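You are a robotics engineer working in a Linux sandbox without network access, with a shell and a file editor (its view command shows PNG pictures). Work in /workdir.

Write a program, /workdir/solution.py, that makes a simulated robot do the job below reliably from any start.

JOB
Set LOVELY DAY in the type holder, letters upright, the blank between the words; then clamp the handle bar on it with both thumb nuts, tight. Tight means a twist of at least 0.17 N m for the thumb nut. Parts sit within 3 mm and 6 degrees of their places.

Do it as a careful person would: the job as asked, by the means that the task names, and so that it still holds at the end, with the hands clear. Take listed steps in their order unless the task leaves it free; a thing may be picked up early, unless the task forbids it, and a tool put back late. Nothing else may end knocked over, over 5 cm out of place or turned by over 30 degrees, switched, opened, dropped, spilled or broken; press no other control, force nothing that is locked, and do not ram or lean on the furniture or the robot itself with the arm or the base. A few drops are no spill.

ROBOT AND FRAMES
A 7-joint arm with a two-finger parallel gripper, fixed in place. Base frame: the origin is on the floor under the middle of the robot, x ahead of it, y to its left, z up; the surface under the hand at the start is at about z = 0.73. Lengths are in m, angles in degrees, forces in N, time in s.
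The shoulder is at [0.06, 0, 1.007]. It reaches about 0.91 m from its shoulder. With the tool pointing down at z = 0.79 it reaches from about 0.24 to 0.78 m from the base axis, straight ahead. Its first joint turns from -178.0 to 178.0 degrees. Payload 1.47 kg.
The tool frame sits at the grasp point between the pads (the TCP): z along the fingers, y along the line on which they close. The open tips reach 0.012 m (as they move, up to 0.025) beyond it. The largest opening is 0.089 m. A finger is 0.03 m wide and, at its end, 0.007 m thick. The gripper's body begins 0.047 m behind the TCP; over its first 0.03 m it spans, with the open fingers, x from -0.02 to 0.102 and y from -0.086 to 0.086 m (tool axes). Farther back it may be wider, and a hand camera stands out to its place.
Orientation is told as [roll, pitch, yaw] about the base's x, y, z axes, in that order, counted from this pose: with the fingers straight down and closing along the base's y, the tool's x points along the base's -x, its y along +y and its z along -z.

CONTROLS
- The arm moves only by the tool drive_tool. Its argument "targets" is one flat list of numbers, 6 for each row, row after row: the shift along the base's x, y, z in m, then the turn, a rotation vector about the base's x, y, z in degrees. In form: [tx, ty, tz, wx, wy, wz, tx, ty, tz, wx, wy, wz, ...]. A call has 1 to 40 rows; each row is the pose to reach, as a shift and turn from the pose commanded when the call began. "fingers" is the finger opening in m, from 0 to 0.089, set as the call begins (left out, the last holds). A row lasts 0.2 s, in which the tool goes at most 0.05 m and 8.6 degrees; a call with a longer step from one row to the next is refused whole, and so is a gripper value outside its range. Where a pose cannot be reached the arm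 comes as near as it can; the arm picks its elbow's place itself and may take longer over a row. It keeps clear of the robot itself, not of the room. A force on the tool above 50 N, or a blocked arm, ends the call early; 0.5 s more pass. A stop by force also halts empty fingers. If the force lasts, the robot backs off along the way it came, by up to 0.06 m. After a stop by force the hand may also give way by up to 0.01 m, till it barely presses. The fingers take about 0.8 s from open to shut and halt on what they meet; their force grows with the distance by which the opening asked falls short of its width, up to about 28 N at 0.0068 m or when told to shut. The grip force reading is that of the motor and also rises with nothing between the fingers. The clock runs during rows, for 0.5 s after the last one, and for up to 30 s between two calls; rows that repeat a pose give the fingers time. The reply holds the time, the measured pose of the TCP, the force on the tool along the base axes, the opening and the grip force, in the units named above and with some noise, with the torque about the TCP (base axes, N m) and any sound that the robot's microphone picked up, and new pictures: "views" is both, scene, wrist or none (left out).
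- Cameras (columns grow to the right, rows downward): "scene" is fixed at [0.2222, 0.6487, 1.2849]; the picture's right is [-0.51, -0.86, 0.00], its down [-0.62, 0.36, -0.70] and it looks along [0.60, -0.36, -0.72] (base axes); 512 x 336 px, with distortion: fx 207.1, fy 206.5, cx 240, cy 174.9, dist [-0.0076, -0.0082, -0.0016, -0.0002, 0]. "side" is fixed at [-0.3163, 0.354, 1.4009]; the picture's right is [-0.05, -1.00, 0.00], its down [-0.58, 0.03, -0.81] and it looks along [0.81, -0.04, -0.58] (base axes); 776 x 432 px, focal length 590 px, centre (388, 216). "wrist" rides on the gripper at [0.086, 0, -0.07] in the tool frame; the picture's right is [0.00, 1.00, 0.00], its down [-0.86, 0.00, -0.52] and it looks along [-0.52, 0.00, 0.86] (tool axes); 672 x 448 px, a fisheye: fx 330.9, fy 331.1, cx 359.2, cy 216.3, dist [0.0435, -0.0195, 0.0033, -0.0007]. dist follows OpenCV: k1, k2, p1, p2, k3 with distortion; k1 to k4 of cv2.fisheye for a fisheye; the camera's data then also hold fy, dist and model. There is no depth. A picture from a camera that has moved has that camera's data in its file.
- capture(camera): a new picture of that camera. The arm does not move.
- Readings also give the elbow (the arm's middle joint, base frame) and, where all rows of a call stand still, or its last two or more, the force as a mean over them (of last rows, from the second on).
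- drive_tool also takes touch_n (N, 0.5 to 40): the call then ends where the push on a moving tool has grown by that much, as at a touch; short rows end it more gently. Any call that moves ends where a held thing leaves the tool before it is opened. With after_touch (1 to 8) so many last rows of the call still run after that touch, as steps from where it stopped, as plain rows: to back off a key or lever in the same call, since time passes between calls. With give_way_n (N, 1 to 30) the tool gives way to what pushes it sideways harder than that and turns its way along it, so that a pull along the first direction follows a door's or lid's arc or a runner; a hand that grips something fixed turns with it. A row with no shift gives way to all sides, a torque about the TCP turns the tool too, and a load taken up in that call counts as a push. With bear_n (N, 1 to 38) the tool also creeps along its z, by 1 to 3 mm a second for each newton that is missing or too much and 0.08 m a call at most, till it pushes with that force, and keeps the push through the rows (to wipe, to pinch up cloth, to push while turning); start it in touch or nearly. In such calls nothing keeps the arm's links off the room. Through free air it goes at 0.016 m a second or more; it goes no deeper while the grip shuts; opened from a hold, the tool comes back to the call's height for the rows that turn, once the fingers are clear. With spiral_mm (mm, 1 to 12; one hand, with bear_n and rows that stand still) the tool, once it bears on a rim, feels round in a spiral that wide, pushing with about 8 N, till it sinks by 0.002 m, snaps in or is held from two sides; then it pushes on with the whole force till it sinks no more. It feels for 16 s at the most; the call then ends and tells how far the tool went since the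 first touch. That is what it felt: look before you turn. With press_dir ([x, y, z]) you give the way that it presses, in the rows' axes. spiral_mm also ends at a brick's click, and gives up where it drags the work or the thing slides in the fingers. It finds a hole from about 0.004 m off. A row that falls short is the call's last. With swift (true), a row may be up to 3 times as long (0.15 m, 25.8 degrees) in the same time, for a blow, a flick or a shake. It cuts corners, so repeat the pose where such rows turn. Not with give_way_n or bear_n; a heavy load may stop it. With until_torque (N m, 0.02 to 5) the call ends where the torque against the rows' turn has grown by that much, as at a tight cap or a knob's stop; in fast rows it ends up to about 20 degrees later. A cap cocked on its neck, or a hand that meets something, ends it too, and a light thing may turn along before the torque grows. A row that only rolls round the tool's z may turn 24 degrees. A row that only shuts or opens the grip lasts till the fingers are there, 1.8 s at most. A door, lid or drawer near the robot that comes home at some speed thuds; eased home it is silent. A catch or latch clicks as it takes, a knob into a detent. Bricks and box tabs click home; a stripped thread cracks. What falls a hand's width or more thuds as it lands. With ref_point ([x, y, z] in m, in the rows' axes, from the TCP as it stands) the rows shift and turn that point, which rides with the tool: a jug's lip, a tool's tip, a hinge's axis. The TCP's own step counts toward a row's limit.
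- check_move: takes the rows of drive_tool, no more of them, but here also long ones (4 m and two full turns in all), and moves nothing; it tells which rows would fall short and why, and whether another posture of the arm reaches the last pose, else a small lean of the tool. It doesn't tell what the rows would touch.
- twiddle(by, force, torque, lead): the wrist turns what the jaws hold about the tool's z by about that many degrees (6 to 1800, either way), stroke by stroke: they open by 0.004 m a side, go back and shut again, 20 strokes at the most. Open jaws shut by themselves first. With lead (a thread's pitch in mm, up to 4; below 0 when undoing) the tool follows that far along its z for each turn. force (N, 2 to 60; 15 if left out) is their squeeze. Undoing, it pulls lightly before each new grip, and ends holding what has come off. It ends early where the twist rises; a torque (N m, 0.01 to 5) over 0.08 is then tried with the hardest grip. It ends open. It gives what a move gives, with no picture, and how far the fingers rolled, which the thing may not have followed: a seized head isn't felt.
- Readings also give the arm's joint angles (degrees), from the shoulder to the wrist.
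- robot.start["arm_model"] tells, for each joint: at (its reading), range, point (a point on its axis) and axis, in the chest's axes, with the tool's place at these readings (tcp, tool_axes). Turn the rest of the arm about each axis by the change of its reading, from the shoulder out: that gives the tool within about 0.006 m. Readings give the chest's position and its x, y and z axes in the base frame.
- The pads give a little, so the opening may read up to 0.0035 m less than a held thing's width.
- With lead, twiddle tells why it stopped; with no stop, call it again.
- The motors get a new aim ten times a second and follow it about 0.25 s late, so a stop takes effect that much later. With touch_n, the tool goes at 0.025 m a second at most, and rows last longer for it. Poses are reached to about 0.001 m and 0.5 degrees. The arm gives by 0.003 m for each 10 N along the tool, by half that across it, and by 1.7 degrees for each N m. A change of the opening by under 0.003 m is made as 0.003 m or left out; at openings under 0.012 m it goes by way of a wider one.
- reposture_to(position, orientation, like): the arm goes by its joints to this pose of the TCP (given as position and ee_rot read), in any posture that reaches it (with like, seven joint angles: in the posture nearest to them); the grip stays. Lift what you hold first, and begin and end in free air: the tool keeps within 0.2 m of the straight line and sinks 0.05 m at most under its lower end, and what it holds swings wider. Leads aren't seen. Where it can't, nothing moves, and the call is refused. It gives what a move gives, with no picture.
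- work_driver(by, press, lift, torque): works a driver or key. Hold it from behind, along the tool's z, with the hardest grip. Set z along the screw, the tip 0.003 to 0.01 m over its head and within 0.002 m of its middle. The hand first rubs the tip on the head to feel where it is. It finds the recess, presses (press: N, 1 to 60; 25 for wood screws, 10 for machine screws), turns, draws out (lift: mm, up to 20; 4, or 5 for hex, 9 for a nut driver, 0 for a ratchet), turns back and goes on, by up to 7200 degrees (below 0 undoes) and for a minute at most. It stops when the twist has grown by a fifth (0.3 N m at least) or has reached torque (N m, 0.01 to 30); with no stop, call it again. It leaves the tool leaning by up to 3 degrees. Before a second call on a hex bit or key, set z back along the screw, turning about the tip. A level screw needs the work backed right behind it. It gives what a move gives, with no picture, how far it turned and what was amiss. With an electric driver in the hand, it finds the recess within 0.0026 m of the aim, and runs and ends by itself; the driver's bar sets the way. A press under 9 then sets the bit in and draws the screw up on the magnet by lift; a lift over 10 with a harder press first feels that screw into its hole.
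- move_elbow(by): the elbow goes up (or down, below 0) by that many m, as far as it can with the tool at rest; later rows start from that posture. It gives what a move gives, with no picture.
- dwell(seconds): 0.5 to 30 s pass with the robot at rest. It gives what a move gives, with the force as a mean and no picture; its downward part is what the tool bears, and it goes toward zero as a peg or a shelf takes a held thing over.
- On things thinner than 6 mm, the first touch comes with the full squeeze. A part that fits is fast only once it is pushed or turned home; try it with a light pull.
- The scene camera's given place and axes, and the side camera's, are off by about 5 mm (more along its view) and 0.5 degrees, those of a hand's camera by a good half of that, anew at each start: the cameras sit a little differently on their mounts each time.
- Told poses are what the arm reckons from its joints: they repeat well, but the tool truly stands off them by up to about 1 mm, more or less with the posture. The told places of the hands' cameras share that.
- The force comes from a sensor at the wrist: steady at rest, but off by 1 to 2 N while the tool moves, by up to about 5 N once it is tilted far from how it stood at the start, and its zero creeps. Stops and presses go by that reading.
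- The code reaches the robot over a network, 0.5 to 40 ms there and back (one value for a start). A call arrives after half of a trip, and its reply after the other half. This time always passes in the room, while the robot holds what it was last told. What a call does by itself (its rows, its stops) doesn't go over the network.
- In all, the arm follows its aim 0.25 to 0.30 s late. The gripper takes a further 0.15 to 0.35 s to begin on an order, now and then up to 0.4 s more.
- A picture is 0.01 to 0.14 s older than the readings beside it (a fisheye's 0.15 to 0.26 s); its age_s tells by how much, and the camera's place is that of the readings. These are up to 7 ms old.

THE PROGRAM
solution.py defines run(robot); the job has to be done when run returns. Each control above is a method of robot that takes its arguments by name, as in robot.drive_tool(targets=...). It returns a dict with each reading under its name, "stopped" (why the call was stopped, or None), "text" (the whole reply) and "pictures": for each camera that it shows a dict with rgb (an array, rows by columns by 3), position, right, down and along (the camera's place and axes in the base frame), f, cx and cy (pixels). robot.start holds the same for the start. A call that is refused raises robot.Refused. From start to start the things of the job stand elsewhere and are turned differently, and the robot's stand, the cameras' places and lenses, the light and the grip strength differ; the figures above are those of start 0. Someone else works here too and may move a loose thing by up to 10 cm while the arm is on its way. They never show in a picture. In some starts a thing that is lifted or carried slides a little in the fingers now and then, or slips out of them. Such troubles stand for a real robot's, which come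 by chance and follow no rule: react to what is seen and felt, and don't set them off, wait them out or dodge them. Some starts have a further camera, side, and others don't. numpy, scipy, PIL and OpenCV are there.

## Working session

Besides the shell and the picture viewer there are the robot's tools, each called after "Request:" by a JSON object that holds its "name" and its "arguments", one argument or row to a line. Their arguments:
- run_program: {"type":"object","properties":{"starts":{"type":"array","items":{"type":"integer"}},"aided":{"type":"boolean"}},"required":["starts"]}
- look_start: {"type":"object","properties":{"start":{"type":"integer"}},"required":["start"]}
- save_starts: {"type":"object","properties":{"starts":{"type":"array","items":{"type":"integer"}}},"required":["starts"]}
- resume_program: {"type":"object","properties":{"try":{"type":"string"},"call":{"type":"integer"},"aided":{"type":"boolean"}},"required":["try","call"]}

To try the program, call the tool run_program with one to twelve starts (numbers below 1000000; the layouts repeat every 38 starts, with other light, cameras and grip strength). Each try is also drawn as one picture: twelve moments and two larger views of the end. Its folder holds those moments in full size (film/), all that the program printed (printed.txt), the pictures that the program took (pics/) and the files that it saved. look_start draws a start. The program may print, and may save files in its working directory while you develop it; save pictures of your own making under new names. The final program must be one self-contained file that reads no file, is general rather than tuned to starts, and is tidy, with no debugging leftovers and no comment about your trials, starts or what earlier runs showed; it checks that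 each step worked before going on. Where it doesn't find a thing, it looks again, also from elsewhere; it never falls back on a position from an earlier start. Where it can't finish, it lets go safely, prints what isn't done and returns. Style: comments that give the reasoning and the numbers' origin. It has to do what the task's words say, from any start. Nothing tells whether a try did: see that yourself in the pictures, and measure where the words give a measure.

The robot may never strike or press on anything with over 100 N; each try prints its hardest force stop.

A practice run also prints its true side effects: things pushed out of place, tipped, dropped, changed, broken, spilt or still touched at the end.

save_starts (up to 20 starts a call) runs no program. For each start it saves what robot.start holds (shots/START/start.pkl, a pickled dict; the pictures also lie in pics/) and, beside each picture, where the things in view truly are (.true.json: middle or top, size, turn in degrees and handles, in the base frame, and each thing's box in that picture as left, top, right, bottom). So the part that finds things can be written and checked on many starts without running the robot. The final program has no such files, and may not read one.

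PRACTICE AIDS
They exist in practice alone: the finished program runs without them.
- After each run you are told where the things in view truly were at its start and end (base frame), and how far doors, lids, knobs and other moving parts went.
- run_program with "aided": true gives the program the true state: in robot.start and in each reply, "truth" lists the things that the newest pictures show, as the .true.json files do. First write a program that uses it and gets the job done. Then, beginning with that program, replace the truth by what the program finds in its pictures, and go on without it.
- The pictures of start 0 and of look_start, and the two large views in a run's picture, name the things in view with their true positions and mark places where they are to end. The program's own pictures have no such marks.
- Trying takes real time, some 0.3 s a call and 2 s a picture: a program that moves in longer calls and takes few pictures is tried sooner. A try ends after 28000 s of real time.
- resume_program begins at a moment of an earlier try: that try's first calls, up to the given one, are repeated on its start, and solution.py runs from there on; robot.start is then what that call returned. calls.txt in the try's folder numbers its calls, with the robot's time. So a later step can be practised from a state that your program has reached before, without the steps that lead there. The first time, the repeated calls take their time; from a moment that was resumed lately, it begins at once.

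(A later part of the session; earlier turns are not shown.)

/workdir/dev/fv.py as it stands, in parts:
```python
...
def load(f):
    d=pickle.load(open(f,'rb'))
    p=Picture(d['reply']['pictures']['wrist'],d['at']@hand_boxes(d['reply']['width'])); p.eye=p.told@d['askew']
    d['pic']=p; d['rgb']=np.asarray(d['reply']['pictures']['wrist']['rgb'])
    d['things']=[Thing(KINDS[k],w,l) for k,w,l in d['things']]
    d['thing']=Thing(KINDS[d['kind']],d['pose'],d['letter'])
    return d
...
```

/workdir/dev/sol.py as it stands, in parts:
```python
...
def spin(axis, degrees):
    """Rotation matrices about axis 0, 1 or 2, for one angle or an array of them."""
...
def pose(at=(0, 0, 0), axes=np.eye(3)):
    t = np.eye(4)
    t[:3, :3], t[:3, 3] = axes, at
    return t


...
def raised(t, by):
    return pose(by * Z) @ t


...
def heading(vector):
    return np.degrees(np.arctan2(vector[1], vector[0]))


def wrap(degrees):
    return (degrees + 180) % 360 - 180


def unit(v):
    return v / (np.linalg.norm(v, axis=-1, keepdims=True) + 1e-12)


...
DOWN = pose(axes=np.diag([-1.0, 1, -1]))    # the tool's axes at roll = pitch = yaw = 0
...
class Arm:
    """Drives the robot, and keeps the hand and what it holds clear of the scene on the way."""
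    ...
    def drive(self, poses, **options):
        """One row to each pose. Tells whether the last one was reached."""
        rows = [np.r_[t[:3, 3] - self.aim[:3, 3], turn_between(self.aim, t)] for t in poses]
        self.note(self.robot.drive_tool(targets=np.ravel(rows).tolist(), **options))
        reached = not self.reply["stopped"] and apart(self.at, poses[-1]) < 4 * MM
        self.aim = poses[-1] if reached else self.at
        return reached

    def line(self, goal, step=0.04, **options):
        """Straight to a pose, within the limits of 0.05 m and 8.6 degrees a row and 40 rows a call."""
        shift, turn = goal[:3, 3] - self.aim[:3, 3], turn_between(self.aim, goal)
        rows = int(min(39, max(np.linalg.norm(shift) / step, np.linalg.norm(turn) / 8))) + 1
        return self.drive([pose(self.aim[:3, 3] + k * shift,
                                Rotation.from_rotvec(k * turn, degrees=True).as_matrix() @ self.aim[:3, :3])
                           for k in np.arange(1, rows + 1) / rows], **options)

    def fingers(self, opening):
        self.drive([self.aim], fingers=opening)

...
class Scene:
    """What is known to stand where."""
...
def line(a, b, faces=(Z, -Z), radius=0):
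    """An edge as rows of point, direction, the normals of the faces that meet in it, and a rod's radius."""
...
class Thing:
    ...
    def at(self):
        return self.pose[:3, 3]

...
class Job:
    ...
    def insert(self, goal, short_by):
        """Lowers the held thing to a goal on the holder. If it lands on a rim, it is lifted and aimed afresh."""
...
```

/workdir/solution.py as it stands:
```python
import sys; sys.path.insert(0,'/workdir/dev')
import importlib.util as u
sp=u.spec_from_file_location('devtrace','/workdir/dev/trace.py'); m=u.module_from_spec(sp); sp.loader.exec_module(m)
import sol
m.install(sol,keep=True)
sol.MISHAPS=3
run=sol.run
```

```bash
cd /workdir; grep -v "refit holder" runs/023_start39/trace.txt | cut -c1-125 | grep -v "lower short -\?0\." | head -90
```

```text
   56 SURVEY 15 holder rest block bar L Y D L V O Y E A nut nut _
   56 PICK L [537.1  61.8 746.7] tilt 0 grip [ 0.0 -0.0 30.8] w 20
   91    refit L m 0.98 d [ 0.3 -0.2  0.0] r [ 0.0  0.0 -0.3] ERR [-0.6  1.6 -0.3] yaw -0 tilt 0/0
  101    held L ERR [-1.1  1.2 -0.4] yaw 0 tilt 0/0 toolx [ 0.7 -0.7  0.0]
  107    eased 0.9 xy [-0.1  0.1] [-0.1  0.0  0.2]
  111    refit L m 0.99 d [0.0 0.1 0.5] r [0.0 0.0 0.6] ERR [-1.0  1.1  0.2] yaw 1 tilt 0/0
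  111 PICK O [558.9 112.2 746.7] tilt 0 grip [-0.0  0.0 30.8] w 20
  115    refit O m 0.98 d [-0.1 -0.3  0.0] r [0.0 0.0 0.0] ERR [-1.1  0.9 -0.3] yaw 0 tilt 0/0
  127    held O ERR [-0.3 -0.3  0.2] yaw -0 tilt 0/0 toolx [-0.7  0.7 -0.0]
  132    lower short 11.1 xy [-0.3 -0.6] tilt 0 [-0.1 -0.4  0.4] stopped in row 1: the force on the tool 
  133    eased 11.1 xy [-0.2 -0.5] [ 0.0 -0.2  0.8]
  136    refit O m 0.98 d [-0.1  0.4 -0.5] r [0.0 0.0 0.0] ERR [-0.7  0.6 -0.7] yaw 0 tilt 0/0
  136 PICK V [512.1 492.4 746.7] tilt 12 grip [ 8.3 -0.0 32.0] w 20
  142    refit V m 0.98 d [-0.4 -0.1  0.0] r [0.0 0.0 0.1] ERR [-1.4  1.3 -0.3] yaw 0 tilt 0/0
  156    held V ERR [ 0.2  0.2 -0.4] yaw 0 tilt 0/0 toolx [ 0.7 -0.7 -0.2]
  162    lower short 16.4 xy [ 0.6 -0.3] tilt 12 [ 0.0 -0.6  0.3] stopped in row 1: the force on the tool 
  163    eased 16.4 xy [ 0.5 -0.3] [ 0.0 -0.8  0.2]
  165    held V ERR [ 0.4 -0.4  0.4] yaw 0 tilt 0/0 toolx [ 0.7 -0.7 -0.2]
  170    lower short 16.0 xy [-0.1 -0.2] tilt 12 [-0.2 -0.5  0.4] stopped in row 1: the force on the tool 
  171    eased 15.9 xy [-0.1 -0.2] [-0.4 -1.0  0.9]
  174    held V ERR [-0.3 -0.6 -0.1] yaw 0 tilt 0/0 toolx [ 0.7 -0.7 -0.2]
  179    lower short 17.2 xy [ 0.6 -0.4] tilt 12 [-0.2 -0.6  0.5] stopped in row 1: the force on the tool 
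  180    eased 17.2 xy [ 0.5 -0.5] [-0.3 -0.8  0.5]
  183    held V ERR [-0.1 -0.3 -0.4] yaw -0 tilt 0/0 toolx [ 0.7 -0.7 -0.2]
  188    lower short 17.1 xy [-0.4  0.9] tilt 12 [-0.3 -0.4  0.5] stopped in row 1: the force on the tool 
  189    eased 17.1 xy [-0.2  0.8] [-0.3 -0.5  0.3]
  191    held V ERR [-0.4  0.4 -0.5] yaw -0 tilt 1/0 toolx [ 0.7 -0.7 -0.2]
  197    lower short 12.3 xy [ 0.8 -0.5] tilt 12 [ 0.5 -0.1  0.0] stopped in row 1: the force on the tool 
  199    eased 5.6 xy [ 1.0 -0.5] [ 0.1 -0.9  0.5]
  203    refit V m 0.98 d [-0.2 -0.0 -0.4] r [ 0.0  0.0 -0.6] ERR [-0.8  1.4 -0.6] yaw 0 tilt 0/0
  203 PICK E [684.4  95.9 746.7] tilt 0 grip [ 0.0  0.0 30.8] w 20
  208    refit E m 0.97 d [ 0.4 -1.2  0.0] r [ 0.0  0.0 -0.1] ERR [-0.3  0.7 -0.3] yaw 0 tilt 0/0
  218 LET GO 0.0 the held thing left the tool; the commanded pose is now the measured one | the arm was held up on its way
  268 SURVEY 15 holder rest block bar L Y D L V Y O A nut nut ?~ _
  268 PICK ? [707.8 105.8 740.0] tilt 0 grip [-0.0  0.0 24.0] w 16
  307    refit ? m 0.60 d [ 0.8 -0.7  0.0] r [ 0.0  0.0 -0.6] ERR [-0.4  1.1 -0.0] yaw -0 tilt 90/90
  313 PARK [253.2 557.9 740.0]
  318    held ? ERR [-1.1 -0.3 -0.0] yaw 0 tilt 90/90 toolx [0.9 0.5 0.0]
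  322    lower short 1.2 xy [ 0.3 -0.2] tilt 0 [-0.2 -0.3  1.4] 
  326    refit ? m 0.57 d [0.2 0.2 0.0] r [-0.0 -0.0  0.3] ERR [-0.6  0.1  0.0] yaw -1 tilt 90/90
  326 PICK ? [253.4 558.1 740.0] tilt 36 grip [-3.1  0.0 31.9] w 16
  333    refit ? m 0.54 d [ 0.3 -0.3  0.0] r [0.0 0.0 0.1] ERR [-0.3 -0.2  0.0] yaw -1 tilt 90/90
  340 PARK [253.2 557.9 746.8]
  351    held ? ERR [ 0.1 -1.3 -0.1] yaw 0 tilt 0/0 toolx [0.3 0.5 0.8]
  355    lower short 1.1 xy [0.1 0.8] tilt 54 [-0.1 -0.8  2.3] 
  358    refit ? m 0.61 d [2.0 5.0 0.0] r [ 0.0  0.0 -0.6] ERR [ 2.3  2.8 -0.2] yaw -1 tilt 0/0
  358 LET GO 0.032 None | a label can't be read
  412 SURVEY 15 holder rest block bar L Y D L V Y A O E nut nut _
  412 PICK E [251.5 560.1 746.7] tilt 0 grip [-6.0  0.0 30.8] w 20
  449    refit E m 0.97 d [ 0.3 -0.1  0.0] r [0.0 0.0 0.1] ERR [-1.2 -0.0 -0.3] yaw 1 tilt 0/0
  459    held E ERR [ 0.1 -0.4  0.2] yaw 0 tilt 1/0 toolx [ 0.7 -0.7  0.0]
  463    lower short 15.4 xy [ 0.2 -0.5] tilt 0 [ 0.0 -0.4 -0.1] stopped in row 1: the force on the tool 
  464    eased 1.2 xy [ 0.2 -0.6] [ 1.3 -1.2  0.7]
  467    refit E m 0.97 d [ 1.0 -0.4  2.0] r [0.0 0.0 0.2] ERR [0.5 0.4 1.8] yaw 0 tilt 0/0
  467 PICK L [517.7 184.4 746.7] tilt 0 grip [ 0.0 -0.0 30.8] w 20
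  474    refit L m 0.99 d [ 0.3 -0.7  0.0] r [ 0.0  0.0 -0.6] ERR [-0.9  0.7 -0.3] yaw -0 tilt 0/0
  485    held L ERR [ 0.3 -0.8 -0.3] yaw -0 tilt 0/0 toolx [ 0.7 -0.7  0.0]
  489    lower short 15.9 xy [ 0.3 -0.4] tilt 0 [-0.2 -0.4  0.4] stopped in row 1: the force on the tool 
  490    eased 15.9 xy [ 0.3 -0.5] [-0.3 -0.6  0.7]
  492    held L ERR [-0.3 -0.0 -0.4] yaw -0 tilt 0/0 toolx [ 0.7 -0.7  0.0]
  496    lower short 11.0 xy [-0.1  0.3] tilt 0 [-0.6 -0.4  1.1] stopped in row 1: the force on the tool 
  497    eased 11.1 xy [-0.0  0.2] [-0.5 -0.2  1.4]
  500    refit L m 0.99 d [0.5 0.0 0.6] r [0.0 0.0 0.3] ERR [-0.1  0.7  0.3] yaw 0 tilt 0/0
  500 PICK Y [553.2 349.8 746.7] tilt 0 grip [-0.0 -0.0 30.8] w 20
  506    refit Y m 0.98 d [ 0.3 -0.3  0.0] r [0.0 0.0 0.1] ERR [-0.5  1.5 -0.3] yaw 1 tilt 0/0
  517    held Y ERR [ 0.1 -0.5  0.1] yaw 0 tilt 0/0 toolx [ 0.7 -0.7  0.0]
  521    lower short 16.5 xy [ 0.4 -0.4] tilt 0 [ 0.2 -0.2  0.3] stopped in row 1: the force on the tool 
  522    eased 16.2 xy [ 0.6 -0.4] [ 0.0 -0.8  0.7]
  524    held Y ERR [ 0.3  0.1 -0.2] yaw 0 tilt 0/0 toolx [ 0.7 -0.7  0.0]
  528    lower short 10.9 xy [-0.4 -0.1] tilt 0 [-0.4 -0.4  1.2] stopped in row 1: the force on the tool 
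  529    eased 10.8 xy [-0.3 -0.2] [-0.7 -0.3  1.6]
  532    refit Y m 0.98 d [ 0.6 -0.8  0.4] r [0.0 0.0 1.5] ERR [0.0 0.1 0.2] yaw 1 tilt 0/0
  532 PICK _ [265.5 416.0 745.3] tilt 0 grip [-6.0  0.0 29.0] w 20
  539    refit _ m 0.47 d [ 0.5 -0.4  0.0] r [-0.0  0.0 -0.2] ERR [-0.0  0.6  0.3] yaw 1 tilt 0/0
  548    held _ ERR [-0.2 -0.3 -0.3] yaw 0 tilt 0/0 toolx [-0.7  0.7 -0.0]
  552    lower short 16.1 xy [ 0.4 -0.3] tilt 0 [-0.4 -0.6  0.5] stopped in row 1: the force on the tool 
  553    eased 16.3 xy [ 0.4 -0.1] [-0.9 -0.5  1.4]
  555    held _ ERR [-0.3 -0.3 -0.1] yaw 0 tilt 0/0 toolx [-0.7  0.7 -0.0]
  559    lower short 16.4 xy [-0.4 -0.0] tilt 0 [-0.1 -0.5  0.7] stopped in row 1: the force on the tool 
  560    eased 16.3 xy [-0.5 -0.1] [-0.6 -0.5  0.9]
  562    held _ ERR [-0.5 -0.4 -0.0] yaw -0 tilt 1/0 toolx [-0.7  0.7  0.0]
  566    lower short 17.3 xy [0.3 0.1] tilt 0 [-0.5 -0.6  0.6] stopped in row 1: the force on the tool 
  567    eased 17.2 xy [0.7 0.3] [ 0.2 -0.2  0.9]
  569    held _ ERR [ 0.5 -0.2  0.3] yaw -0 tilt 1/0 toolx [-0.7  0.7  0.0]
  572    lower short 16.5 xy [-0.3 -0.2] tilt 0 [-0.1 -0.5  0.6] stopped in row 1: the force on the tool 
  574    eased 16.5 xy [-0.3 -0.3] [-0.3 -0.4  0.9]
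  576    held _ ERR [ 0.1 -0.1  0.5] yaw 0 tilt 0/0 toolx [-0.7  0.7 -0.0]
  580    lower short 11.1 xy [ 0.9 -0.4] tilt 0 [ 2.0 -0.6  0.5] stopped in row 1: the force on the tool 
  581    eased 11.0 xy [ 0.8 -0.3] [ 0.9 -2.5  1.5]
  584    refit _ m 0.76 d [-1.1  0.4  0.7] r [ 0.0  0.0 -0.4] ERR [-1.2  1.2  1.2] yaw -0 tilt 0/0
```

```bash
cd /workdir
tail -12 runs/023_start39/trace.txt | cut -c1-140; echo; grep -n "PICK bar" runs/023_start41/trace.txt; sed -n '/PICK bar/,$p' runs/023_start41/trace.txt | grep -v "lower short -\?0\." | cut -c1-250 | head -75
```

```text
  678    refit Y m 0.98 d [ 0.3 -1.0 -1.2] r [0.0 0.0 1.5] ERR [-0.5  0.8 -1.4] yaw 0 tilt 0/0
  678    refit _ m 0.75 d [ 0.6 -1.0 -2.3] r [0.0 0.0 0.1] ERR [-0.1  0.5 -1.8] yaw -0 tilt 0/0
  678    refit D m 0.98 d [ 0.4 -0.3  1.3] r [ 0.0  0.0 -0.0] ERR [-1.2  2.1  1.0] yaw -0 tilt 0/0
  678    refit A m 0.97 d [ 0.8 -0.7 -0.4] r [0.0 0.0 0.1] ERR [-0.7  1.6 -0.6] yaw -0 tilt 0/0
  678    refit Y m 0.98 d [-0.8  0.9  0.0] r [0.0 0.0 0.1] ERR [-1.3  1.9  0.4] yaw -0 tilt 0/0
  678 PICK bar [739.0 216.5 730.0] tilt 12 grip [-9.5 -0.0 58.7] w 18
  687    refit bar m 0.50 d [-0.0 -0.3  0.0] r [ 0.0  0.0 -0.1] ERR [-1.0  1.2  0.3] yaw -0 tilt 0/0
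  689    lower short 0.2 xy [0.0 0.1] tilt 12 [-0.3 -0.3  0.3] 
  699    held bar ERR [-0.2  0.0  2.2] yaw -0 tilt 0/0 toolx [-0.7  0.7  0.2]
  699    refit holder m 0.00 d [-0.8  0.6  0.0] r [0.0 0.0 0.2] ERR [-1.6  2.4  0.0] yaw 0 tilt 0/0
  699 LET GO 0.018 None | the type holder is not where it should be
  710    lower short 2.1 xy [1.0 0.4] tilt 12 [-0.5 -1.2  2.8] 

110:  450 PICK bar [ 623.1 -194.5  730.0] tilt 18 grip [-0.0 14.1 57.5] w 18
  450 PICK bar [ 623.1 -194.5  730.0] tilt 18 grip [-0.0 14.1 57.5] w 18
  460    refit bar m 0.40 d [0.3 1.2 0.0] r [ 0.0  0.0 -0.4] ERR [-0.7  0.6  0.3] yaw -0 tilt 0/0
  475    held bar ERR [-0.9 -1.0 -0.5] yaw -0 tilt 1/0 toolx [-0.6  0.8  0.0]
  475    refit holder m 0.53 d [-0.1  0.4  0.0] r [0.0 0.0 0.0] ERR [-1.1 -0.9  0.0] yaw -0 tilt 0/0
  477    eased 0.1 xy [-0.4 -0.2] [ 0.2  0.0 -1.1]
  480    refit bar m 0.51 d [ 0.9 -0.2 -2.4] r [0.0 0.0 0.1] ERR [ 0.8 -1.1 -2.1] yaw -0 tilt 0/0
  480 PICK nut [ 455.9 -429.5  738.2] tilt 0 grip [ 0.0  0.0 22.5] w 24
  488    refit nut m 0.68 d [-0.4 -0.6  0.0] r [0.0 0.0 0.0] ERR [-0.5 -0.1  0.2] yaw 0 tilt 0/0
  497 LET GO 0.0 the held thing left the tool; the commanded pose is now the measured one | the arm was held up on its way
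  552 SURVEY 15 holder rest block bar V O E L Y D Y L A nut nut
  552 PICK nut [ 444.9 -398.7  738.5] tilt 0 grip [ 0.0  0.0 22.5] w 24
  590    refit nut m 0.74 d [ 0.6 -0.2  0.0] r [0.0 0.0 0.0] ERR [-0.4  0.1  0.5] yaw 0 tilt 0/0
  602    held nut ERR [-1.5  1.0 -0.3] yaw 0 tilt 0/0 toolx [-0.7  0.7  0.0]
  602    refit holder m 0.54 d [-0.6 -1.3  0.0] r [ 0.0  0.0 -0.4] ERR [-1.1 -0.3  0.0] yaw -0 tilt 0/0
  606    eased 0.6 xy [-0.7  0.1] [-1.6 -1.2  0.0]
  610    refit nut m 0.67 d [ 1.1 -0.6 -0.6] r [0.0 0.0 0.0] ERR [ 0.5 -0.1 -0.6] yaw 0 tilt 0/0
  610 PICK nut [ 539.2 -289.6  738.5] tilt 0 grip [ 0.0  0.0 22.5] w 24
  618    refit nut m 0.62 d [ 0.0 -0.4  0.0] r [0.0 0.0 0.0] ERR [-0.8 -0.0  0.5] yaw 0 tilt 0/0
  630    held nut ERR [-0.6  0.2  0.3] yaw 0 tilt 0/0 toolx [ 0.9 -0.4  0.0]
  630    refit holder m 0.51 d [-0.4  0.7  0.0] r [0.0 0.0 0.4] ERR [-1.6 -0.6  0.0] yaw 0 tilt 0/0
  634    eased 0.9 xy [-0.0  0.1] [ 0.1  0.3 -0.1]
  638    refit nut m 0.64 d [-1.0  0.7 -1.0] r [0.0 0.0 0.0] ERR [-1.3 -0.2 -1.0] yaw 0 tilt 0/0
  638    stroke tilt 0 half 45
  644    refit holder m 0.44 d [ 1.1 -0.1  0.0] r [ 0.0  0.0 -0.1] ERR [-0.4  0.3  0.0] yaw 0 tilt 0/0
  644    refit nut m 0.62 d [0.0 0.0 1.6] r [0.0 0.0 0.0] ERR [-1.5  0.6  1.1] yaw 0 tilt 0/0
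  644    height 6.8
  723 TURNED (-1, np.float64(1600.2465204914058), 0.1) {'swift': True} (np.float64(1619.8001396122186), np.float64(0.0010602846396248395)) 
        twists 0.00 0.03 0.00 0.02 0.00 0.03 0.00 -0.02 -0.00 0.03 0.01 0.00 -0.00 0.03 0.00 0.00 -0.00 0.00 0.01 0.00 -0.00 -0.00 -0.00 -0.00 0.00 0.02 0.01 0.03 0.00 0.02 -0.01 0.02 0.00 0.03 -0.00 -0.00
  724    refit holder m 0.43 d [-0.3  0.3  0.0] r [ 0.0  0.0 -0.0] ERR [-0.7  0.6  0.0] yaw 0 tilt 0/0
  724    refit nut m 0.63 d [0.0 0.0 0.1] r [0.0 0.0 0.0] ERR [-1.7  1.0  1.7] yaw 0 tilt 0/0
  724    height 2.4
  724    stroke tilt 0 half 45
  729    refit holder m 0.41 d [-0.2  0.0  0.0] r [ 0.0  0.0 -0.2] ERR [-0.9  0.6  0.0] yaw -0 tilt 0/0
  729    refit nut m 0.62 d [0.0 0.0 1.7] r [0.0 0.0 0.0] ERR [-0.1 -1.0  0.8] yaw 0 tilt 0/0
  729    height 6.5
  804 TURNED (1, np.float64(1457.8400362632376), 0.1) {'swift': True} (np.float64(1529.899871838628), np.float64(-0.03278907401548281)) 
        twists -0.00 -0.02 -0.00 0.03 -0.01 -0.01 -0.00 0.03 -0.01 -0.02 0.01 -0.01 -0.00 -0.02 -0.00 -0.03 -0.01 -0.02 -0.00 0.00 -0.00 0.02 -0.00 -0.01 -0.01 -0.01 -0.01 0.02 -0.00 0.02 -0.00 -0.02 0.00 -0.03
  804    refit holder m 0.48 d [-1.9 -2.0  0.0] r [0.0 0.0 2.0] ERR [-2.8 -2.3  0.0] yaw 2 tilt 0/0
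  804    refit nut m 0.64 d [ 0.0  0.0 -0.0] r [0.0 0.0 0.0] ERR [ 0.1 -0.3  1.5] yaw 0 tilt 0/0
  804    height 2.2
  804    stroke tilt 0 half 45
  810    refit holder m 0.41 d [3.2 2.1 0.0] r [ 0.0  0.0 -1.4] ERR [ 0.4 -0.2  0.0] yaw 0 tilt 0/0
  810    refit nut m 0.63 d [ 0.0  0.0 -0.8] r [0.0 0.0 0.0] ERR [-1.2  0.7  0.9] yaw 0 tilt 0/0
  810    height 1.6
 1093 TURNED (-1, 900, 0.08) {'swift': False} (np.float64(904.6014456752672), np.float64(0.00877468553750898)) 
        twists 0.01 0.01 0.02 0.01 -0.00 0.03 -0.02 0.00 0.00 0.01 -0.01 0.00 -0.01 0.02 -0.01 0.00 -0.00 0.03 0.03 0.02 -0.00 0.01 0.01 -0.00 0.00 0.02 0.00 0.00 0.01 -0.04 -0.01 0.01 -0.00 -0.05 -0.02 0.00 0.00 -0.04 0.01 0.00 0.00 -0.04 -0.02 0.00
 1093    stroke tilt 0 half 45
 1098    refit holder m 0.44 d [-0.9  0.4  0.0] r [ 0.0  0.0 -0.4] ERR [-0.5  0.2  0.0] yaw 0 tilt 0/0
 1098    refit nut m 0.66 d [0.0 0.0 0.0] r [0.0 0.0 0.0] ERR [-0.4 -0.1  1.5] yaw 0 tilt 0/0
 1098    height 2.2
 1279 TURNED (1, 900, 0.08) {'swift': False} (np.float64(336.4024092274125), np.float64(0.08296113767586262)) 
        twists -0.00 -0.04 -0.03 -0.02 -0.01 -0.03 -0.02 -0.00 -0.01 -0.04 -0.02 -0.01 -0.00 -0.04 -0.03 -0.01 -0.00 -0.02 -0.03 -0.00 0.00 -0.03 -0.03 -0.01 -0.00 -0.04 -0.04 -0.01 0.00 -0.04 -0.03 0.00 0.00 -0.05 -0.03 0.00 0.00 -0.05 -0.03 -0.01 -
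 1279    stroke tilt 0 half 45
 1284    refit holder m 0.45 d [1.2 0.5 0.0] r [0.0 0.0 0.6] ERR [-0.2 -0.3  0.0] yaw -0 tilt 0/0
 1284    refit nut m 0.72 d [0.0 0.0 1.4] r [0.0 0.0 0.0] ERR [-1.2  0.3  0.8] yaw 0 tilt 0/0
 1284    height 0.5
 1586 TURNED (-1, 900, 0.25) {'swift': False} (np.float64(918.9056993236678), np.float64(0.0381422592173374)) 
        twists -0.00 -0.01 0.10 0.00 -0.01 0.03 0.06 -0.01 -0.00 0.01 0.08 0.00 0.00 0.05 0.09 -0.01 -0.00 0.04 0.11 0.00 -0.00 0.05 0.06 0.00 0.00 0.02 0.08 0.00 0.00 0.04 0.08 0.00 -0.00 0.04 0.11 0.00 -0.01 0.03 0.08 0.00 0.00 0.01 0.11 -0.01 -0.0
 1586    stroke tilt 0 half 45
 1591    refit holder m 0.44 d [-0.8  0.5  0.0] r [ 0.0  0.0 -0.3] ERR [-1.0  0.2  0.0] yaw 0 tilt 0/0
 1591    refit nut m 0.65 d [0.0 0.0 0.1] r [0.0 0.0 0.0] ERR [-0.6 -0.8  0.7] yaw 0 tilt 0/0
 1591    height 1.4
 2152 TURNED (1, 900, 0.25) {'swift': False} (np.float64(902.9181345610374), np.float64(-0.09489047285218588)) 
        twists 0.01 -0.08 0.07 -0.01 0.01 0.01 0.03 0.00 0.00 -0.05 0.01 0.01 0.01 0.07 0.13 0.01 0.00 -0.11 -0.08 0.01 0.01 -0.16 -0.06 0.01 0.01 -0.12 -0.10 0.01 0.02 -0.11 -0.01 0.01 0.01 -0.13 -0.01 0.01 0.01 -0.13 -0.07 0.01 0.01 -0.14 -0.06 0.0
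 2152    stroke tilt 0 half 45
 2157    refit holder m 0.44 d [2.3 1.4 0.0] r [0.0 0.0 1.1] ERR [-0.7  0.6  0.0] yaw 0 tilt 0/0
 2157    refit nut m 0.71 d [0.0 0.0 2.5] r [0.0 0.0 0.0] ERR [-0.9  1.2  0.8] yaw 0 tilt 0/0
 2157    height 0.5
 2441 TURNED (-1, 900, 0.25) {'swift': False} (np.float64(909.7045760397255), np.float64(-0.019763812967150178)) 
        twists 0.02 0.02 0.05 0.02 0.02 -0.02 0.04 0.02 0.01 0.03 0.07 0.01 0.01 -0.04 -0.03 0.02 0.01 -0.01 0.07 0.02 0.01 0.00 0.04 0.02 0.02 -0.04 -0.00 0.02 0.01 -0.04 -0.02 0.02 0.01 -0.04 0.00 0.02 0.02 0.04 0.05 0.01 0.00 -0.00 0.02 0.02 0.01 
 2441    stroke tilt 0 half 45
 2446    refit holder m 0.44 d [-0.5  0.0  0.0] r [ 0.0  0.0 -0.2] ERR [-1.2 -0.3  0.0] yaw 0 tilt 0/0
 2446    refit nut m 0.72 d [0.0 0.0 1.8] r [0.0 0.0 0.0] ERR [-0.3 -1.2  1.0] yaw 0 tilt 0/0
 2446    height 0.7
 3132 TURNED (1, 900, 0.25) {'swift': False} (np.float64(810.527297795305), np.float64(0.26091788605372407)) 
```

```bash
cd /workdir; for r in 013 016; do d=$(ls -d runs/${r}_*); echo "== $d"; cat $d/solution.py | head -50; cut -c1-220 $d/printed.txt | tail -32; done; cat dev/nut.py | head -60
```

```text
== runs/013_start4
import sys; sys.path.insert(0,'/workdir/dev')
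from ex import *
def run(robot):
    a=A(robot); a.brief=lambda t='':None
    xy=a.p[:2].copy(); z=a.p[2]; n=0
    for i in range(90):
        r=robot.twiddle(by=52,lead=1.0,torque=.25); a.take(r,True)
        extra=[l for l in r['text'].split('\n') if l.split(':')[0] not in ('clock','position','ee_rot','contact_force','mean force','moment','width','grip_force','joint angles','elbow','chest position','chest axes',"joints allow a turn about the tool's z of")]
        odd=len(extra)>2 or r['stopped']
        if i%7==0 or odd:
            c=robot.capture(camera='wrist'); t=[ (t['centre'],t['yaw'],t['tilt']) for t in c['truth'] if t['name'] in('thumb nut','type holder')]
            print(i,r['clock'],r['position'],r['ee_rot'],extra,t[:2])
            z=t[1][0][2]+.0085-.010+.025
        if odd:
            n+=1
            if n==2: break
        a.go([*xy,z],tool(185+26),hold=1)
    print(r)
0 175.7 [0.5024, 0.3565, 0.813] [0.1, 0.2, 158.0] ['fingers rolled: 52.0', 'strokes: 1'] [([0.384, 0.346, 0.756], 5.0, 0), ([0.502, 0.356, 0.786], 18.0, 0)]
7 237.3 [0.5023, 0.357, 0.8093] [0.0, 0.0, 159.1] ['fingers rolled: 52.0', 'strokes: 1'] [([0.384, 0.346, 0.756], 5.0, 0), ([0.502, 0.357, 0.785], 47.0, 0)]
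14 298.3 [0.5022, 0.3573, 0.8089] [-0.1, 0.0, 158.9] ['fingers rolled: 52.0', 'strokes: 1'] [([0.384, 0.347, 0.756], 5.0, 0), ([0.502, 0.357, 0.785], 92.0, 0)]
21 358.4 [0.5022, 0.3571, 0.8083] [0.0, -0.2, 158.9] ['fingers rolled: 52.0', 'strokes: 1'] [([0.384, 0.346, 0.756], 5.0, 0), ([0.502, 0.357, 0.784], 136.0, 0)]
28 418.8 [0.5021, 0.3571, 0.8071] [0.1, -0.1, 158.8] ['fingers rolled: 52.0', 'strokes: 1'] [([0.384, 0.346, 0.756], 5.0, 0), ([0.502, 0.357, 0.783], -179.0, 0)]
35 480.4 [0.5029, 0.357, 0.8059] [0.2, -0.2, 158.9] ['fingers rolled: 52.0', 'strokes: 1'] [([0.384, 0.346, 0.756], 5.0, 0), ([0.502, 0.357, 0.782], -134.0, 0)]
42 541.2 [0.5022, 0.3571, 0.8057] [0.1, 0.1, 159.3] ['fingers rolled: 52.0', 'strokes: 1'] [([0.384, 0.346, 0.756], 5.0, 0), ([0.502, 0.357, 0.781], -88.0, 0)]
49 602.8 [0.5016, 0.3576, 0.8039] [0.1, 0.0, 158.9] ['fingers rolled: 52.0', 'strokes: 1'] [([0.384, 0.347, 0.756], 5.0, 0), ([0.502, 0.357, 0.78], -45.0, 0)]
56 664.6 [0.5023, 0.3571, 0.8035] [0.0, -0.2, 159.0] ['fingers rolled: 52.0', 'strokes: 1'] [([0.384, 0.346, 0.756], 5.0, 0), ([0.502, 0.357, 0.779], 1.0, 0)]
61 713.5 [0.5018, 0.3573, 0.8028] [0.0, -0.1, -165.6] ['fingers rolled: 10.0', 'strokes: 2', 'stopped: the twist at the wrist rose to the torque asked for'] [([0.384, 0.346, 0.756], 5.0, 0), ([0.502, 0.357, 0.779], 179.0
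63 735.7 [0.5017, 0.3572, 0.8027] [0.1, -0.1, -167.3] ['fingers rolled: 10.0', 'strokes: 2', 'stopped: the twist at the wrist rose to the torque asked for'] [([0.384, 0.347, 0.756], 5.0, 0), ([0.502, 0.357, 0.779], 131.0
{'stopped': 'the twist at the wrist rose to the torque asked for', 'text': 'clock: 735.7\nposition: [0.5017, 0.3572, 0.8027]\nee_rot: [0.1, -0.1, -167.3]\ncontact_force: [0.4, 0.2, -0.4]\nmean force: [0.35, 0.13, -0.31]\
== runs/016_start4
import sys; sys.path.insert(0,'/workdir/dev')
from nut import *
def run(robot):
    n=N(robot); a=n.a; z=.7895-.009+.025
    def tight(e,lim,step):
        a.go([*a.p[:2],.86]); a.go(n.pose(e,24,.86,0)[0],tool(185+24)); a.go(*n.pose(e,24,z,0)); tot=0
        for i in range(14):
            a.go(a.p,fingers=0.0,hold=1); th=24
            while th>-24:
                n.swing(e,th,th-step,z,1,off=0,pre=0,post=2); th-=step; tot+=step; print(tot,'%.2f'%n.tq,end=' | ')
                if n.tq>lim: break
            a.go(a.p,fingers=.031,hold=1)
            if n.tq>lim: break
            n.swing(e,th,24,z,2,off=0,pre=0)
        print(); n.truth(e)
    tight(-1,.08,16); tight(1,.12,12); tight(-1,.24,6); tight(1,.24,6)
16 -0.02 | 32 -0.03 | 48 -0.02 | 64 -0.02 | 80 -0.02 | 96 -0.02 | 112 -0.02 | 128 -0.02 | 144 -0.01 | 160 0.03 | 176 0.03 | 192 0.02 | 208 -0.01 | 224 0.03 | 240 0.08 | 
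-1 360.0 [('t', [0.383, 0.345, 0.756], 5.0, 0), ('h', [0.384, 0.346, 0.792], -174.0, 0), ('t', [0.266, 0.334, 0.781], 94.0, 0)]
12 0.04 | 24 0.04 | 36 0.04 | 48 0.02 | 60 0.04 | 72 0.04 | 84 0.04 | 96 0.04 | 108 0.05 | 120 0.04 | 132 0.06 | 144 0.05 | 156 0.09 | 168 0.10 | 180 0.09 | 192 0.13 | 
1 396.1 [('t', [0.384, 0.345, 0.756], 5.0, 0), ('h', [0.384, 0.345, 0.792], -175.0, 0), ('t', [0.501, 0.357, 0.781], 58.0, 0), ('t', [0.266, 0.334, 0.781], 94.0, 0)]
6 0.32 | 
-1 404.8 [('t', [0.384, 0.345, 0.756], 5.0, 0), ('h', [0.384, 0.345, 0.792], -175.0, 0), ('t', [0.266, 0.334, 0.781], 94.0, 0)]
6 0.13 | 12 0.12 | 18 0.13 | 24 0.13 | 30 0.12 | 36 0.12 | 42 0.13 | 48 0.13 | 54 0.15 | 60 0.15 | 66 0.16 | 72 0.14 | 78 0.17 | 84 0.18 | 90 0.17 | 96 0.19 | 102 0.18 | 108 0.21 | 114 0.20 | 120 0.24 | 126 0.16 | 132 0.
1 453.3 [('t', [0.384, 0.345, 0.756], 5.0, 0), ('h', [0.384, 0.345, 0.792], -175.0, 0), ('t', [0.501, 0.356, 0.781], -97.0, 0), ('t', [0.266, 0.334, 0.781], 94.0, 0)]
from ex import *
hp=np.array([.384,.3463,0]); hy=5
class N:
    def __init__(s,robot):
        s.r=robot; s.a=A(robot); s.brief=s.a.brief; s.a.brief=lambda t='':None
    def truth(s,tag):
        c=s.r.capture(camera='wrist'); print(tag,s.a.last['clock'],[(t['name'][0],t['centre'],t['yaw'],t['tilt']) for t in c['truth'] if t['name'] in('thumb nut','type holder','handle bar')])
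    def pose(s,e,th,z,off=.009): return np.r_[(hp+e*.119*u2(hy)+e*off*u2(hy+th))[:2],z],tool(185+th)
    def swing(s,e,t0,t1,z,n,off=.009,pre=1,post=0,**kw):
        a=s.a; rows=[np.zeros(6)]*pre
        for k in list(range(1,n+1))+[n]*post:
            th=t0+(t1-t0)*k/n; p,R=s.pose(e,th,z,off); rows.append(np.r_[p-a.p,0,0,th-t0])
        r=s.r.drive_tool(targets=[float(x) for x in np.ravel(rows)],**kw); a.p=p; a.R=R; a.take(r,bool(r['stopped']))
        F=np.array(r.get('mean force',r['contact_force'])); d=a.mp-(hp+e*.119*u2(hy))
        s.tq=r['moment'][2]+d[0]*F[1]-d[1]*F[0]; s.F=F
        return r
```

```bash
cd /workdir; awk '$2>800 && $2<830' runs/023_start41/calls.txt; sed -n '/PICK bar/,$p' runs/023_start41/trace.txt | grep -A1 "TURNED" | tail -9 | cut -c1-420; grep -n "line does not" -B14 runs/023_start44/trace.txt | cut -c1-130
```

```text
420 800.3 s drive_tool
421 802.2 s drive_tool
422 803.6 s drive_tool
423 804.3 s drive_tool
424 805.4 s drive_tool
425 808.9 s reposture_to
426 809.6 s drive_tool
427 811.5 s drive_tool
428 813.0 s drive_tool
429 820.2 s drive_tool
430 821.1 s drive_tool
431 822.6 s drive_tool
432 824.2 s drive_tool
--
 3132 TURNED (1, 900, 0.25) {'swift': False} (np.float64(810.527297795305), np.float64(0.26091788605372407)) 
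        twists 0.00 -0.18 -0.13 0.01 0.01 -0.14 -0.11 0.00 0.01 -0.06 -0.07 0.01 0.00 -0.11 -0.05 0.01 0.02 -0.15 -0.10 0.01 0.01 -0.17 -0.05 0.01 0.01 -0.13 -0.06 -0.00 0.00 -0.14 -0.03 0.01 -0.00 -0.11 -0.04 0.01 0.01 -0.14 -0.10 0.00 0.01 -0.16 -0.11 0.01 0.01 -0.17 0.04 0.01 0.02 -0.13 -0.10 0.01 0.01 -0.17 -0.04 0.01 0.01 -0.19 -0.03 0.02 0.02 -0.12 -0.07 0.01 0.01 -0.09 -0.02 0.00 0.02 -0.14 0.11 0.00 0.01 -0.0
--
 3438 TURNED (-1, 900, 0.25) {'swift': False} (np.float64(905.6031532953966), np.float64(-0.1207950852960281)) 
        twists 0.02 0.05 0.05 0.02 0.01 0.02 0.01 0.02 0.01 -0.05 -0.03 0.02 0.01 -0.05 -0.05 0.01 0.01 -0.05 0.01 0.02 0.01 -0.06 -0.05 0.02 0.01 -0.05 -0.01 0.01 0.02 -0.01 -0.02 0.02 0.01 -0.06 -0.02 0.01 0.01 -0.01 0.02 0.01 0.01 -0.02 -0.04 0.01 0.01 -0.05 0.03 0.02 0.01 -0.04 -0.07 0.01 0.02 -0.08 -0.05 0.01 0.02 -0.05 -0.05 0.02 0.02 -0.06 -0.06 0.01 0.02 -0.09 -0.10 0.01 0.01 -0.06 -0.07 0.02 0.01 -0.11 -0.06
--
 4310 TURNED (1, 900, 0.25) {'swift': False} (np.float64(900.258110624194), np.float64(-0.05309320024590841)) 
        twists 0.02 0.11 0.21 0.01 0.02 0.10 0.23 0.02 0.02 0.10 0.14 0.02 0.02 0.10 0.14 0.02 0.03 0.12 0.26 0.02 0.02 0.09 0.05 0.02 0.02 0.11 0.09 0.02 0.02 0.09 0.03 0.02 0.02 0.11 0.22 0.02 0.02 -0.02 0.09 0.02 0.02 0.00 -0.01 0.03 0.03 0.03 0.05 0.02 0.02 0.05 0.22 0.02 0.02 0.01 -0.01 0.03 0.02 -0.02 -0.01 0.03 0.02 0.02 0.05 0.02 0.02 -0.02 0.10 0.02 0.02 0.07 0.15 0.03 0.03 -0.03 0.06 0.03 0.02 -0.05 0.01 0.
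73-  298    refit A m 0.96 d [0.2 0.3 0.6] r [ 0.0  0.0 -0.8] ERR [-0.4  0.4  0.3] yaw 0 tilt 0/0
74-  298 PICK Y [443.2 182.3 746.7] tilt 0 grip [ 0.0 -0.0 30.8] w 20
75-  306    refit Y m 0.96 d [-0.2  0.2  0.0] r [0.0 0.0 0.4] ERR [-0.0  0.5 -0.3] yaw 0 tilt 0/0
76-  309    lower short -0.1 xy [0.1 0.4] tilt 0 [0.4 0.3 0.2] 
77-  315    held Y ERR [0.1 0.4 0.1] yaw -0 tilt 0/0 toolx [ 0.7 -0.7  0.0]
78-  315    refit holder m 0.77 d [ 0.3 -0.2  0.0] r [ 0.0  0.0 -0.4] ERR [0.2 0.2 0.0] yaw 1 tilt 0/0
79-  319    lower short 12.0 xy [ 0.5 -0.1] tilt 0 [-0.2  0.2  0.6] stopped in row 1: the force on the tool 
80-  320    eased 12.0 xy [ 0.5 -0.1] [-0.3  0.1  1.1]
81-  323    refit Y m 0.98 d [ 0.6 -0.3  1.1] r [ 0.0  0.0 -0.0] ERR [ 0.8 -0.3  0.8] yaw 1 tilt 0/0
82-  334    refit L m 0.98 d [-0.9  1.8  0.0] r [ 0.0  0.0 -0.0] ERR [-0.7  1.2 -0.2] yaw 1 tilt 0/0
83-  334    refit O m 0.98 d [-0.4  1.9  0.0] r [0.0 0.0 0.1] ERR [-0.5  0.9 -0.2] yaw -0 tilt 0/0
84-  334    refit V m 0.98 d [-0.2  1.5  0.4] r [ 0.0  0.0 -0.3] ERR [-0.5  1.0  0.2] yaw 0 tilt 0/0
85-  334    refit E m 0.97 d [-0.1  1.3  2.4] r [0.0 0.0 0.3] ERR [-0.6  1.2  2.1] yaw -0 tilt 0/0
86-  334    refit L m 0.95 d [-0.0  0.5  7.4] r [ 0.0  0.0 -0.3] ERR [0.2 1.0 7.2] yaw 0 tilt 0/0
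87:  334 LET GO 0.0888 None | the line does not read as it should
```

```bash
cd /workdir; cp solution.py dev/wrapper.py; cat > dev/xp.py <<'EOF'
import sys; sys.path.insert(0,'/workdir/dev')
from sol import *
np.set_printoptions(precision=2,suppress=True,linewidth=200)
SKIP=('clock','position','ee_rot','contact_force','mean force','moment','width','grip_force','joint angles','elbow','chest position','chest axes',"joints allow a turn about the tool's z of")
def extra(r): return [l for l in r['text'].split('\n') if l.split(':')[0] not in SKIP]
def mkarm(robot):
    import pickle
    st=dict(pickle.load(open('/workdir/shots/3/start.pkl','rb'))); st.update(robot.start)
    class R:
        start=st
        def __getattr__(s,k): return getattr(robot,k)
    return Arm(R(),Scene())
def truth(robot,name):
    return [t for t in robot.capture(camera='scene')['truth'] if t['name'] in name]
EOF
cat > solution.py <<'EOF'
import sys; sys.path.insert(0,'/workdir/dev')
from xp import *
def run(robot):
    arm=mkarm(robot)
    def tr(): return [(t['name'][:3],t['centre'],t['yaw'],t['tilt']) for t in truth(robot,('thumb nut','type holder','handle bar'))]
    T=tr(); print(T)
    nuts=sorted([np.array(t[1]) for t in T if t[0]=='thu'],key=lambda p:np.linalg.norm(p-arm.at[:3,3]))
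    c=nuts[0]; out=unit((nuts[0]-nuts[1])*[1,1,0])
    yaw=heading(arm.at[:3,0]); base=min((heading(out),heading(-out)),key=lambda h:abs(wrap(h-yaw)))
    def tool(th,off):
        t=pose(c+(0.0085-0.010+0.025)*Z+off*spin(2,th)@out,spin(2,base+th+180))@DOWN
        return t
    def tq(): return arm.reply['moment'][2]+np.cross(arm.at[:3,3]-c,arm.force)[2]
    arm.line(raised(tool(45,.009),0.04)); arm.line(tool(45,.009),touch_n=4)
    for i in range(6):
        arm.drive([arm.aim]+[tool(a,.009) for a in np.linspace(45,-45,13)[1:]]+[tool(-45,.009)]*2,fingers=0)
        s='%d off  Mz %.2f tq %.2f F %s w %.1f'%(i,arm.reply['moment'][2],tq(),arm.force,arm.width*1e3)
        arm.drive([arm.aim]+[tool(a,.009) for a in np.linspace(-45,45,5)[1:]],fingers=.032,swift=True)
        print(s,'free %.2f'%tq(),[t for t in tr() if t[0]!='han'])
EOF
```

```text
(no output)
```

Request:
{"name": "resume_program", "arguments": {
  "try": "023_start41",
  "call": 426,
  "aided": true
}}

```text
start 41: the program ran to its end; ended at 850 s after 21 calls; force stops 0; side effects: none; picture: runs/024_start41/film.png
truly, at the start (base frame, m): type holder middle [0.418, -0.138, 0.756], turned 129.0 degrees; letter block middle [0.298, 0.15, 0.747], turned 90.0 degrees; letter block middle [0.537, 0.019, 0.747], turned 3.0 degrees; letter block middle [0.347, 0.104, 0.747], turned -103.0 degrees; blank block middle [0.605, 0.212, 0.745], turned -35.0 degrees; letter block middle [0.569, -0.018, 0.747], turned -103.0 degrees; letter block middle [0.612, 0.009, 0.747], turned -15.0 degrees; letter block middle [0.359, 0.054, 0.747], turned 116.0 degrees; letter block middle [0.402, 0.027, 0.747], turned -65.0 degrees; letter block middle [0.633, 0.289, 0.747], turned -16.0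 degrees; letter block middle [0.534, 0.311, 0.747], turned -172.0 degrees; handle bar middle [0.624, -0.194, 0.757], turned -94.0 degrees; thumb nut middle [0.54, -0.29, 0.738], turned -38.0 degrees; thumb nut middle [0.456, -0.43, 0.738], turned 159.0 degrees; nut block middle [0.465, -0.337, 0.741], turned -90.0 degrees; light switch rocker middle [0.686, -0.55, 1.143], turned to 7.0 degrees (shut -7.0, open 7.0)
truly, at the end (base frame, m): type holder middle [0.418, -0.137, 0.756], turned 129.0 degrees; letter block middle [0.463, -0.192, 0.748], turned -51.0 degrees; letter block middle [0.425, -0.145, 0.748], turned -51.0 degrees; letter block middle [0.4, -0.114, 0.748], turned -51.0 degrees; blank block middle [0.437, -0.161, 0.749], turned 129.0 degrees; letter block middle [0.412, -0.13, 0.748], turned -51.0 degrees; letter block middle [0.45, -0.176, 0.748], turned -51.0 degrees; letter block middle [0.374, -0.083, 0.748], turned -51.0 degrees; letter block middle [0.475, -0.207, 0.748], turned -51.0 degrees; letter block middle [0.387, -0.098, 0.748], turned -51.0 degrees; letter block middle [0.362, -0.068, 0.748], turned -51.0 degrees; handle bar middle [0.418, -0.137, 0.792], turned 129.0 degrees; thumb nut middle [0.493, -0.229, 0.782], turned 2.0 degrees; thumb nut middle [0.344, -0.046, 0.781], turned 61.0 degrees; type rest middle [0.465, 0.138, 0.739], turned -90.0 degrees; nut block middle [0.465, -0.337, 0.741], turned -90.0 degrees
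truly, parts that move: light switch rocker turns from -7 (shut) to 7 (open) degrees: 7 at the start, 7 to 7 on the way, 7 at the end
[('typ', [0.418, -0.137, 0.756], 129.0, 0), ('han', [0.418, -0.137, 0.792], 129.0, 0), ('thu', [0.493, -0.229, 0.782], 2.0, 0), ('thu', [0.344, -0.046, 0.782], -127.0, 0)]
0 off  Mz 0.02 tq 0.03 F [-1.37 -3.92 -0.31] w 23.0 free 0.01 [('typ', [0.418, -0.137, 0.756], 129.0, 0), ('thu', [0.493, -0.229, 0.782], 2.0, 0), ('thu', [0.344, -0.046, 0.782], 152.0, 0)]
1 off  Mz 0.00 tq 0.02 F [-2.07 -3.33  0.73] w 23.0 free 0.00 [('typ', [0.418, -0.137, 0.756], 129.0, 0), ('thu', [0.493, -0.229, 0.782], 2.0, 0), ('thu', [0.344, -0.046, 0.782], 61.0, 0)]
2 off  Mz -0.04 tq -0.01 F [-3.66 -2.52  0.53] w 23.0 free -0.00 [('typ', [0.418, -0.137, 0.756], 129.0, 0), ('thu', [0.493, -0.229, 0.782], 2.0, 0), ('thu', [0.344, -0.046, 0.782], -29.0, 0)]
3 off  Mz -0.04 tq -0.01 F [-3.7  -2.34  0.38] w 23.0 free -0.00 [('typ', [0.418, -0.137, 0.756], 129.0, 0), ('thu', [0.493, -0.229, 0.782], 2.0, 0), ('thu', [0.344, -0.046, 0.781], -119.0, 0)]
4 off  Mz -0.03 tq -0.00 F [-3.23 -2.39  0.48] w 23.0 free -0.01 [('typ', [0.418, -0.137, 0.756], 129.0, 0), ('thu', [0.493, -0.229, 0.782], 2.0, 0), ('thu', [0.344, -0.046, 0.781], 151.0, 0)]
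5 off  Mz -0.01 tq 0.02 F [-3.41 -3.54  0.78] w 23.0 free -0.01 [('typ', [0.418, -0.137, 0.756], 129.0, 0), ('thu', [0.493, -0.229, 0.782], 2.0, 0), ('thu', [0.344, -0.046, 0.781], 61.0, 0)]
```

```bash
cd /workdir; cat > solution.py <<'EOF'
import sys; sys.path.insert(0,'/workdir/dev')
from xp import *
def run(robot):
    arm=mkarm(robot)
    def tr(): return [(t['name'][:3],t['centre'],t['yaw'],t['tilt']) for t in truth(robot,('thumb nut','type holder','handle bar'))]
    T=tr()
    nuts=sorted([np.array(t[1]) for t in T if t[0]=='thu'],key=lambda p:np.linalg.norm(p-arm.at[:3,3]))
    yaw=heading(arm.at[:3,0]); out=unit((nuts[0]-nuts[1])*[1,1,0]); base=min((heading(out),heading(-out)),key=lambda h:abs(wrap(h-yaw)))
    def work(k,lim,parts):
        c=nuts[k]; c[2]=.7815; out=unit((nuts[k]-nuts[1-k])*[1,1,0])
        def tool(th,off=.009): return pose(c+(0.0085-0.010+0.025)*Z+off*spin(2,th)@out,spin(2,base+th+180))@DOWN
        def tq(): return arm.reply['moment'][2]+np.cross(arm.at[:3,3]-c,arm.force)[2]
        arm.line(raised(tool(45),0.05)); arm.line(tool(45),touch_n=4)
        print('nut',k,'to',lim); top=0
        for i in range(14):
            s=''; A=np.linspace(45,-45,parts+1); arm.fingers(0)
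            for a0,a1 in zip(A,A[1:]):
                arm.drive([tool(a) for a in np.linspace(a0,a1,int((a0-a1)/8)+2)[1:]]); s+=' %.2f'%tq(); top=tq()
                if top>lim: break
            s+=' F %s'%arm.force
            arm.drive([arm.aim]*3); s+=' hold %.2f'%tq()
            arm.drive([arm.aim]+[tool(a) for a in np.linspace(a1,45,5)[1:]],fingers=.032,swift=True)
            T=tr(); print(s,'free %.2f'%tq(),[t[1:3] for t in T if t[0]=='typ'],[(t[1][2],t[2]) for t in T if t[0]=='thu'])
            if top>lim: break
        arm.line(raised(tool(45),0.05))
    work(0,.08,2); work(1,.08,2); work(0,.25,4); work(1,.25,4); work(0,.25,4)
EOF
```

```text
(no output)
```

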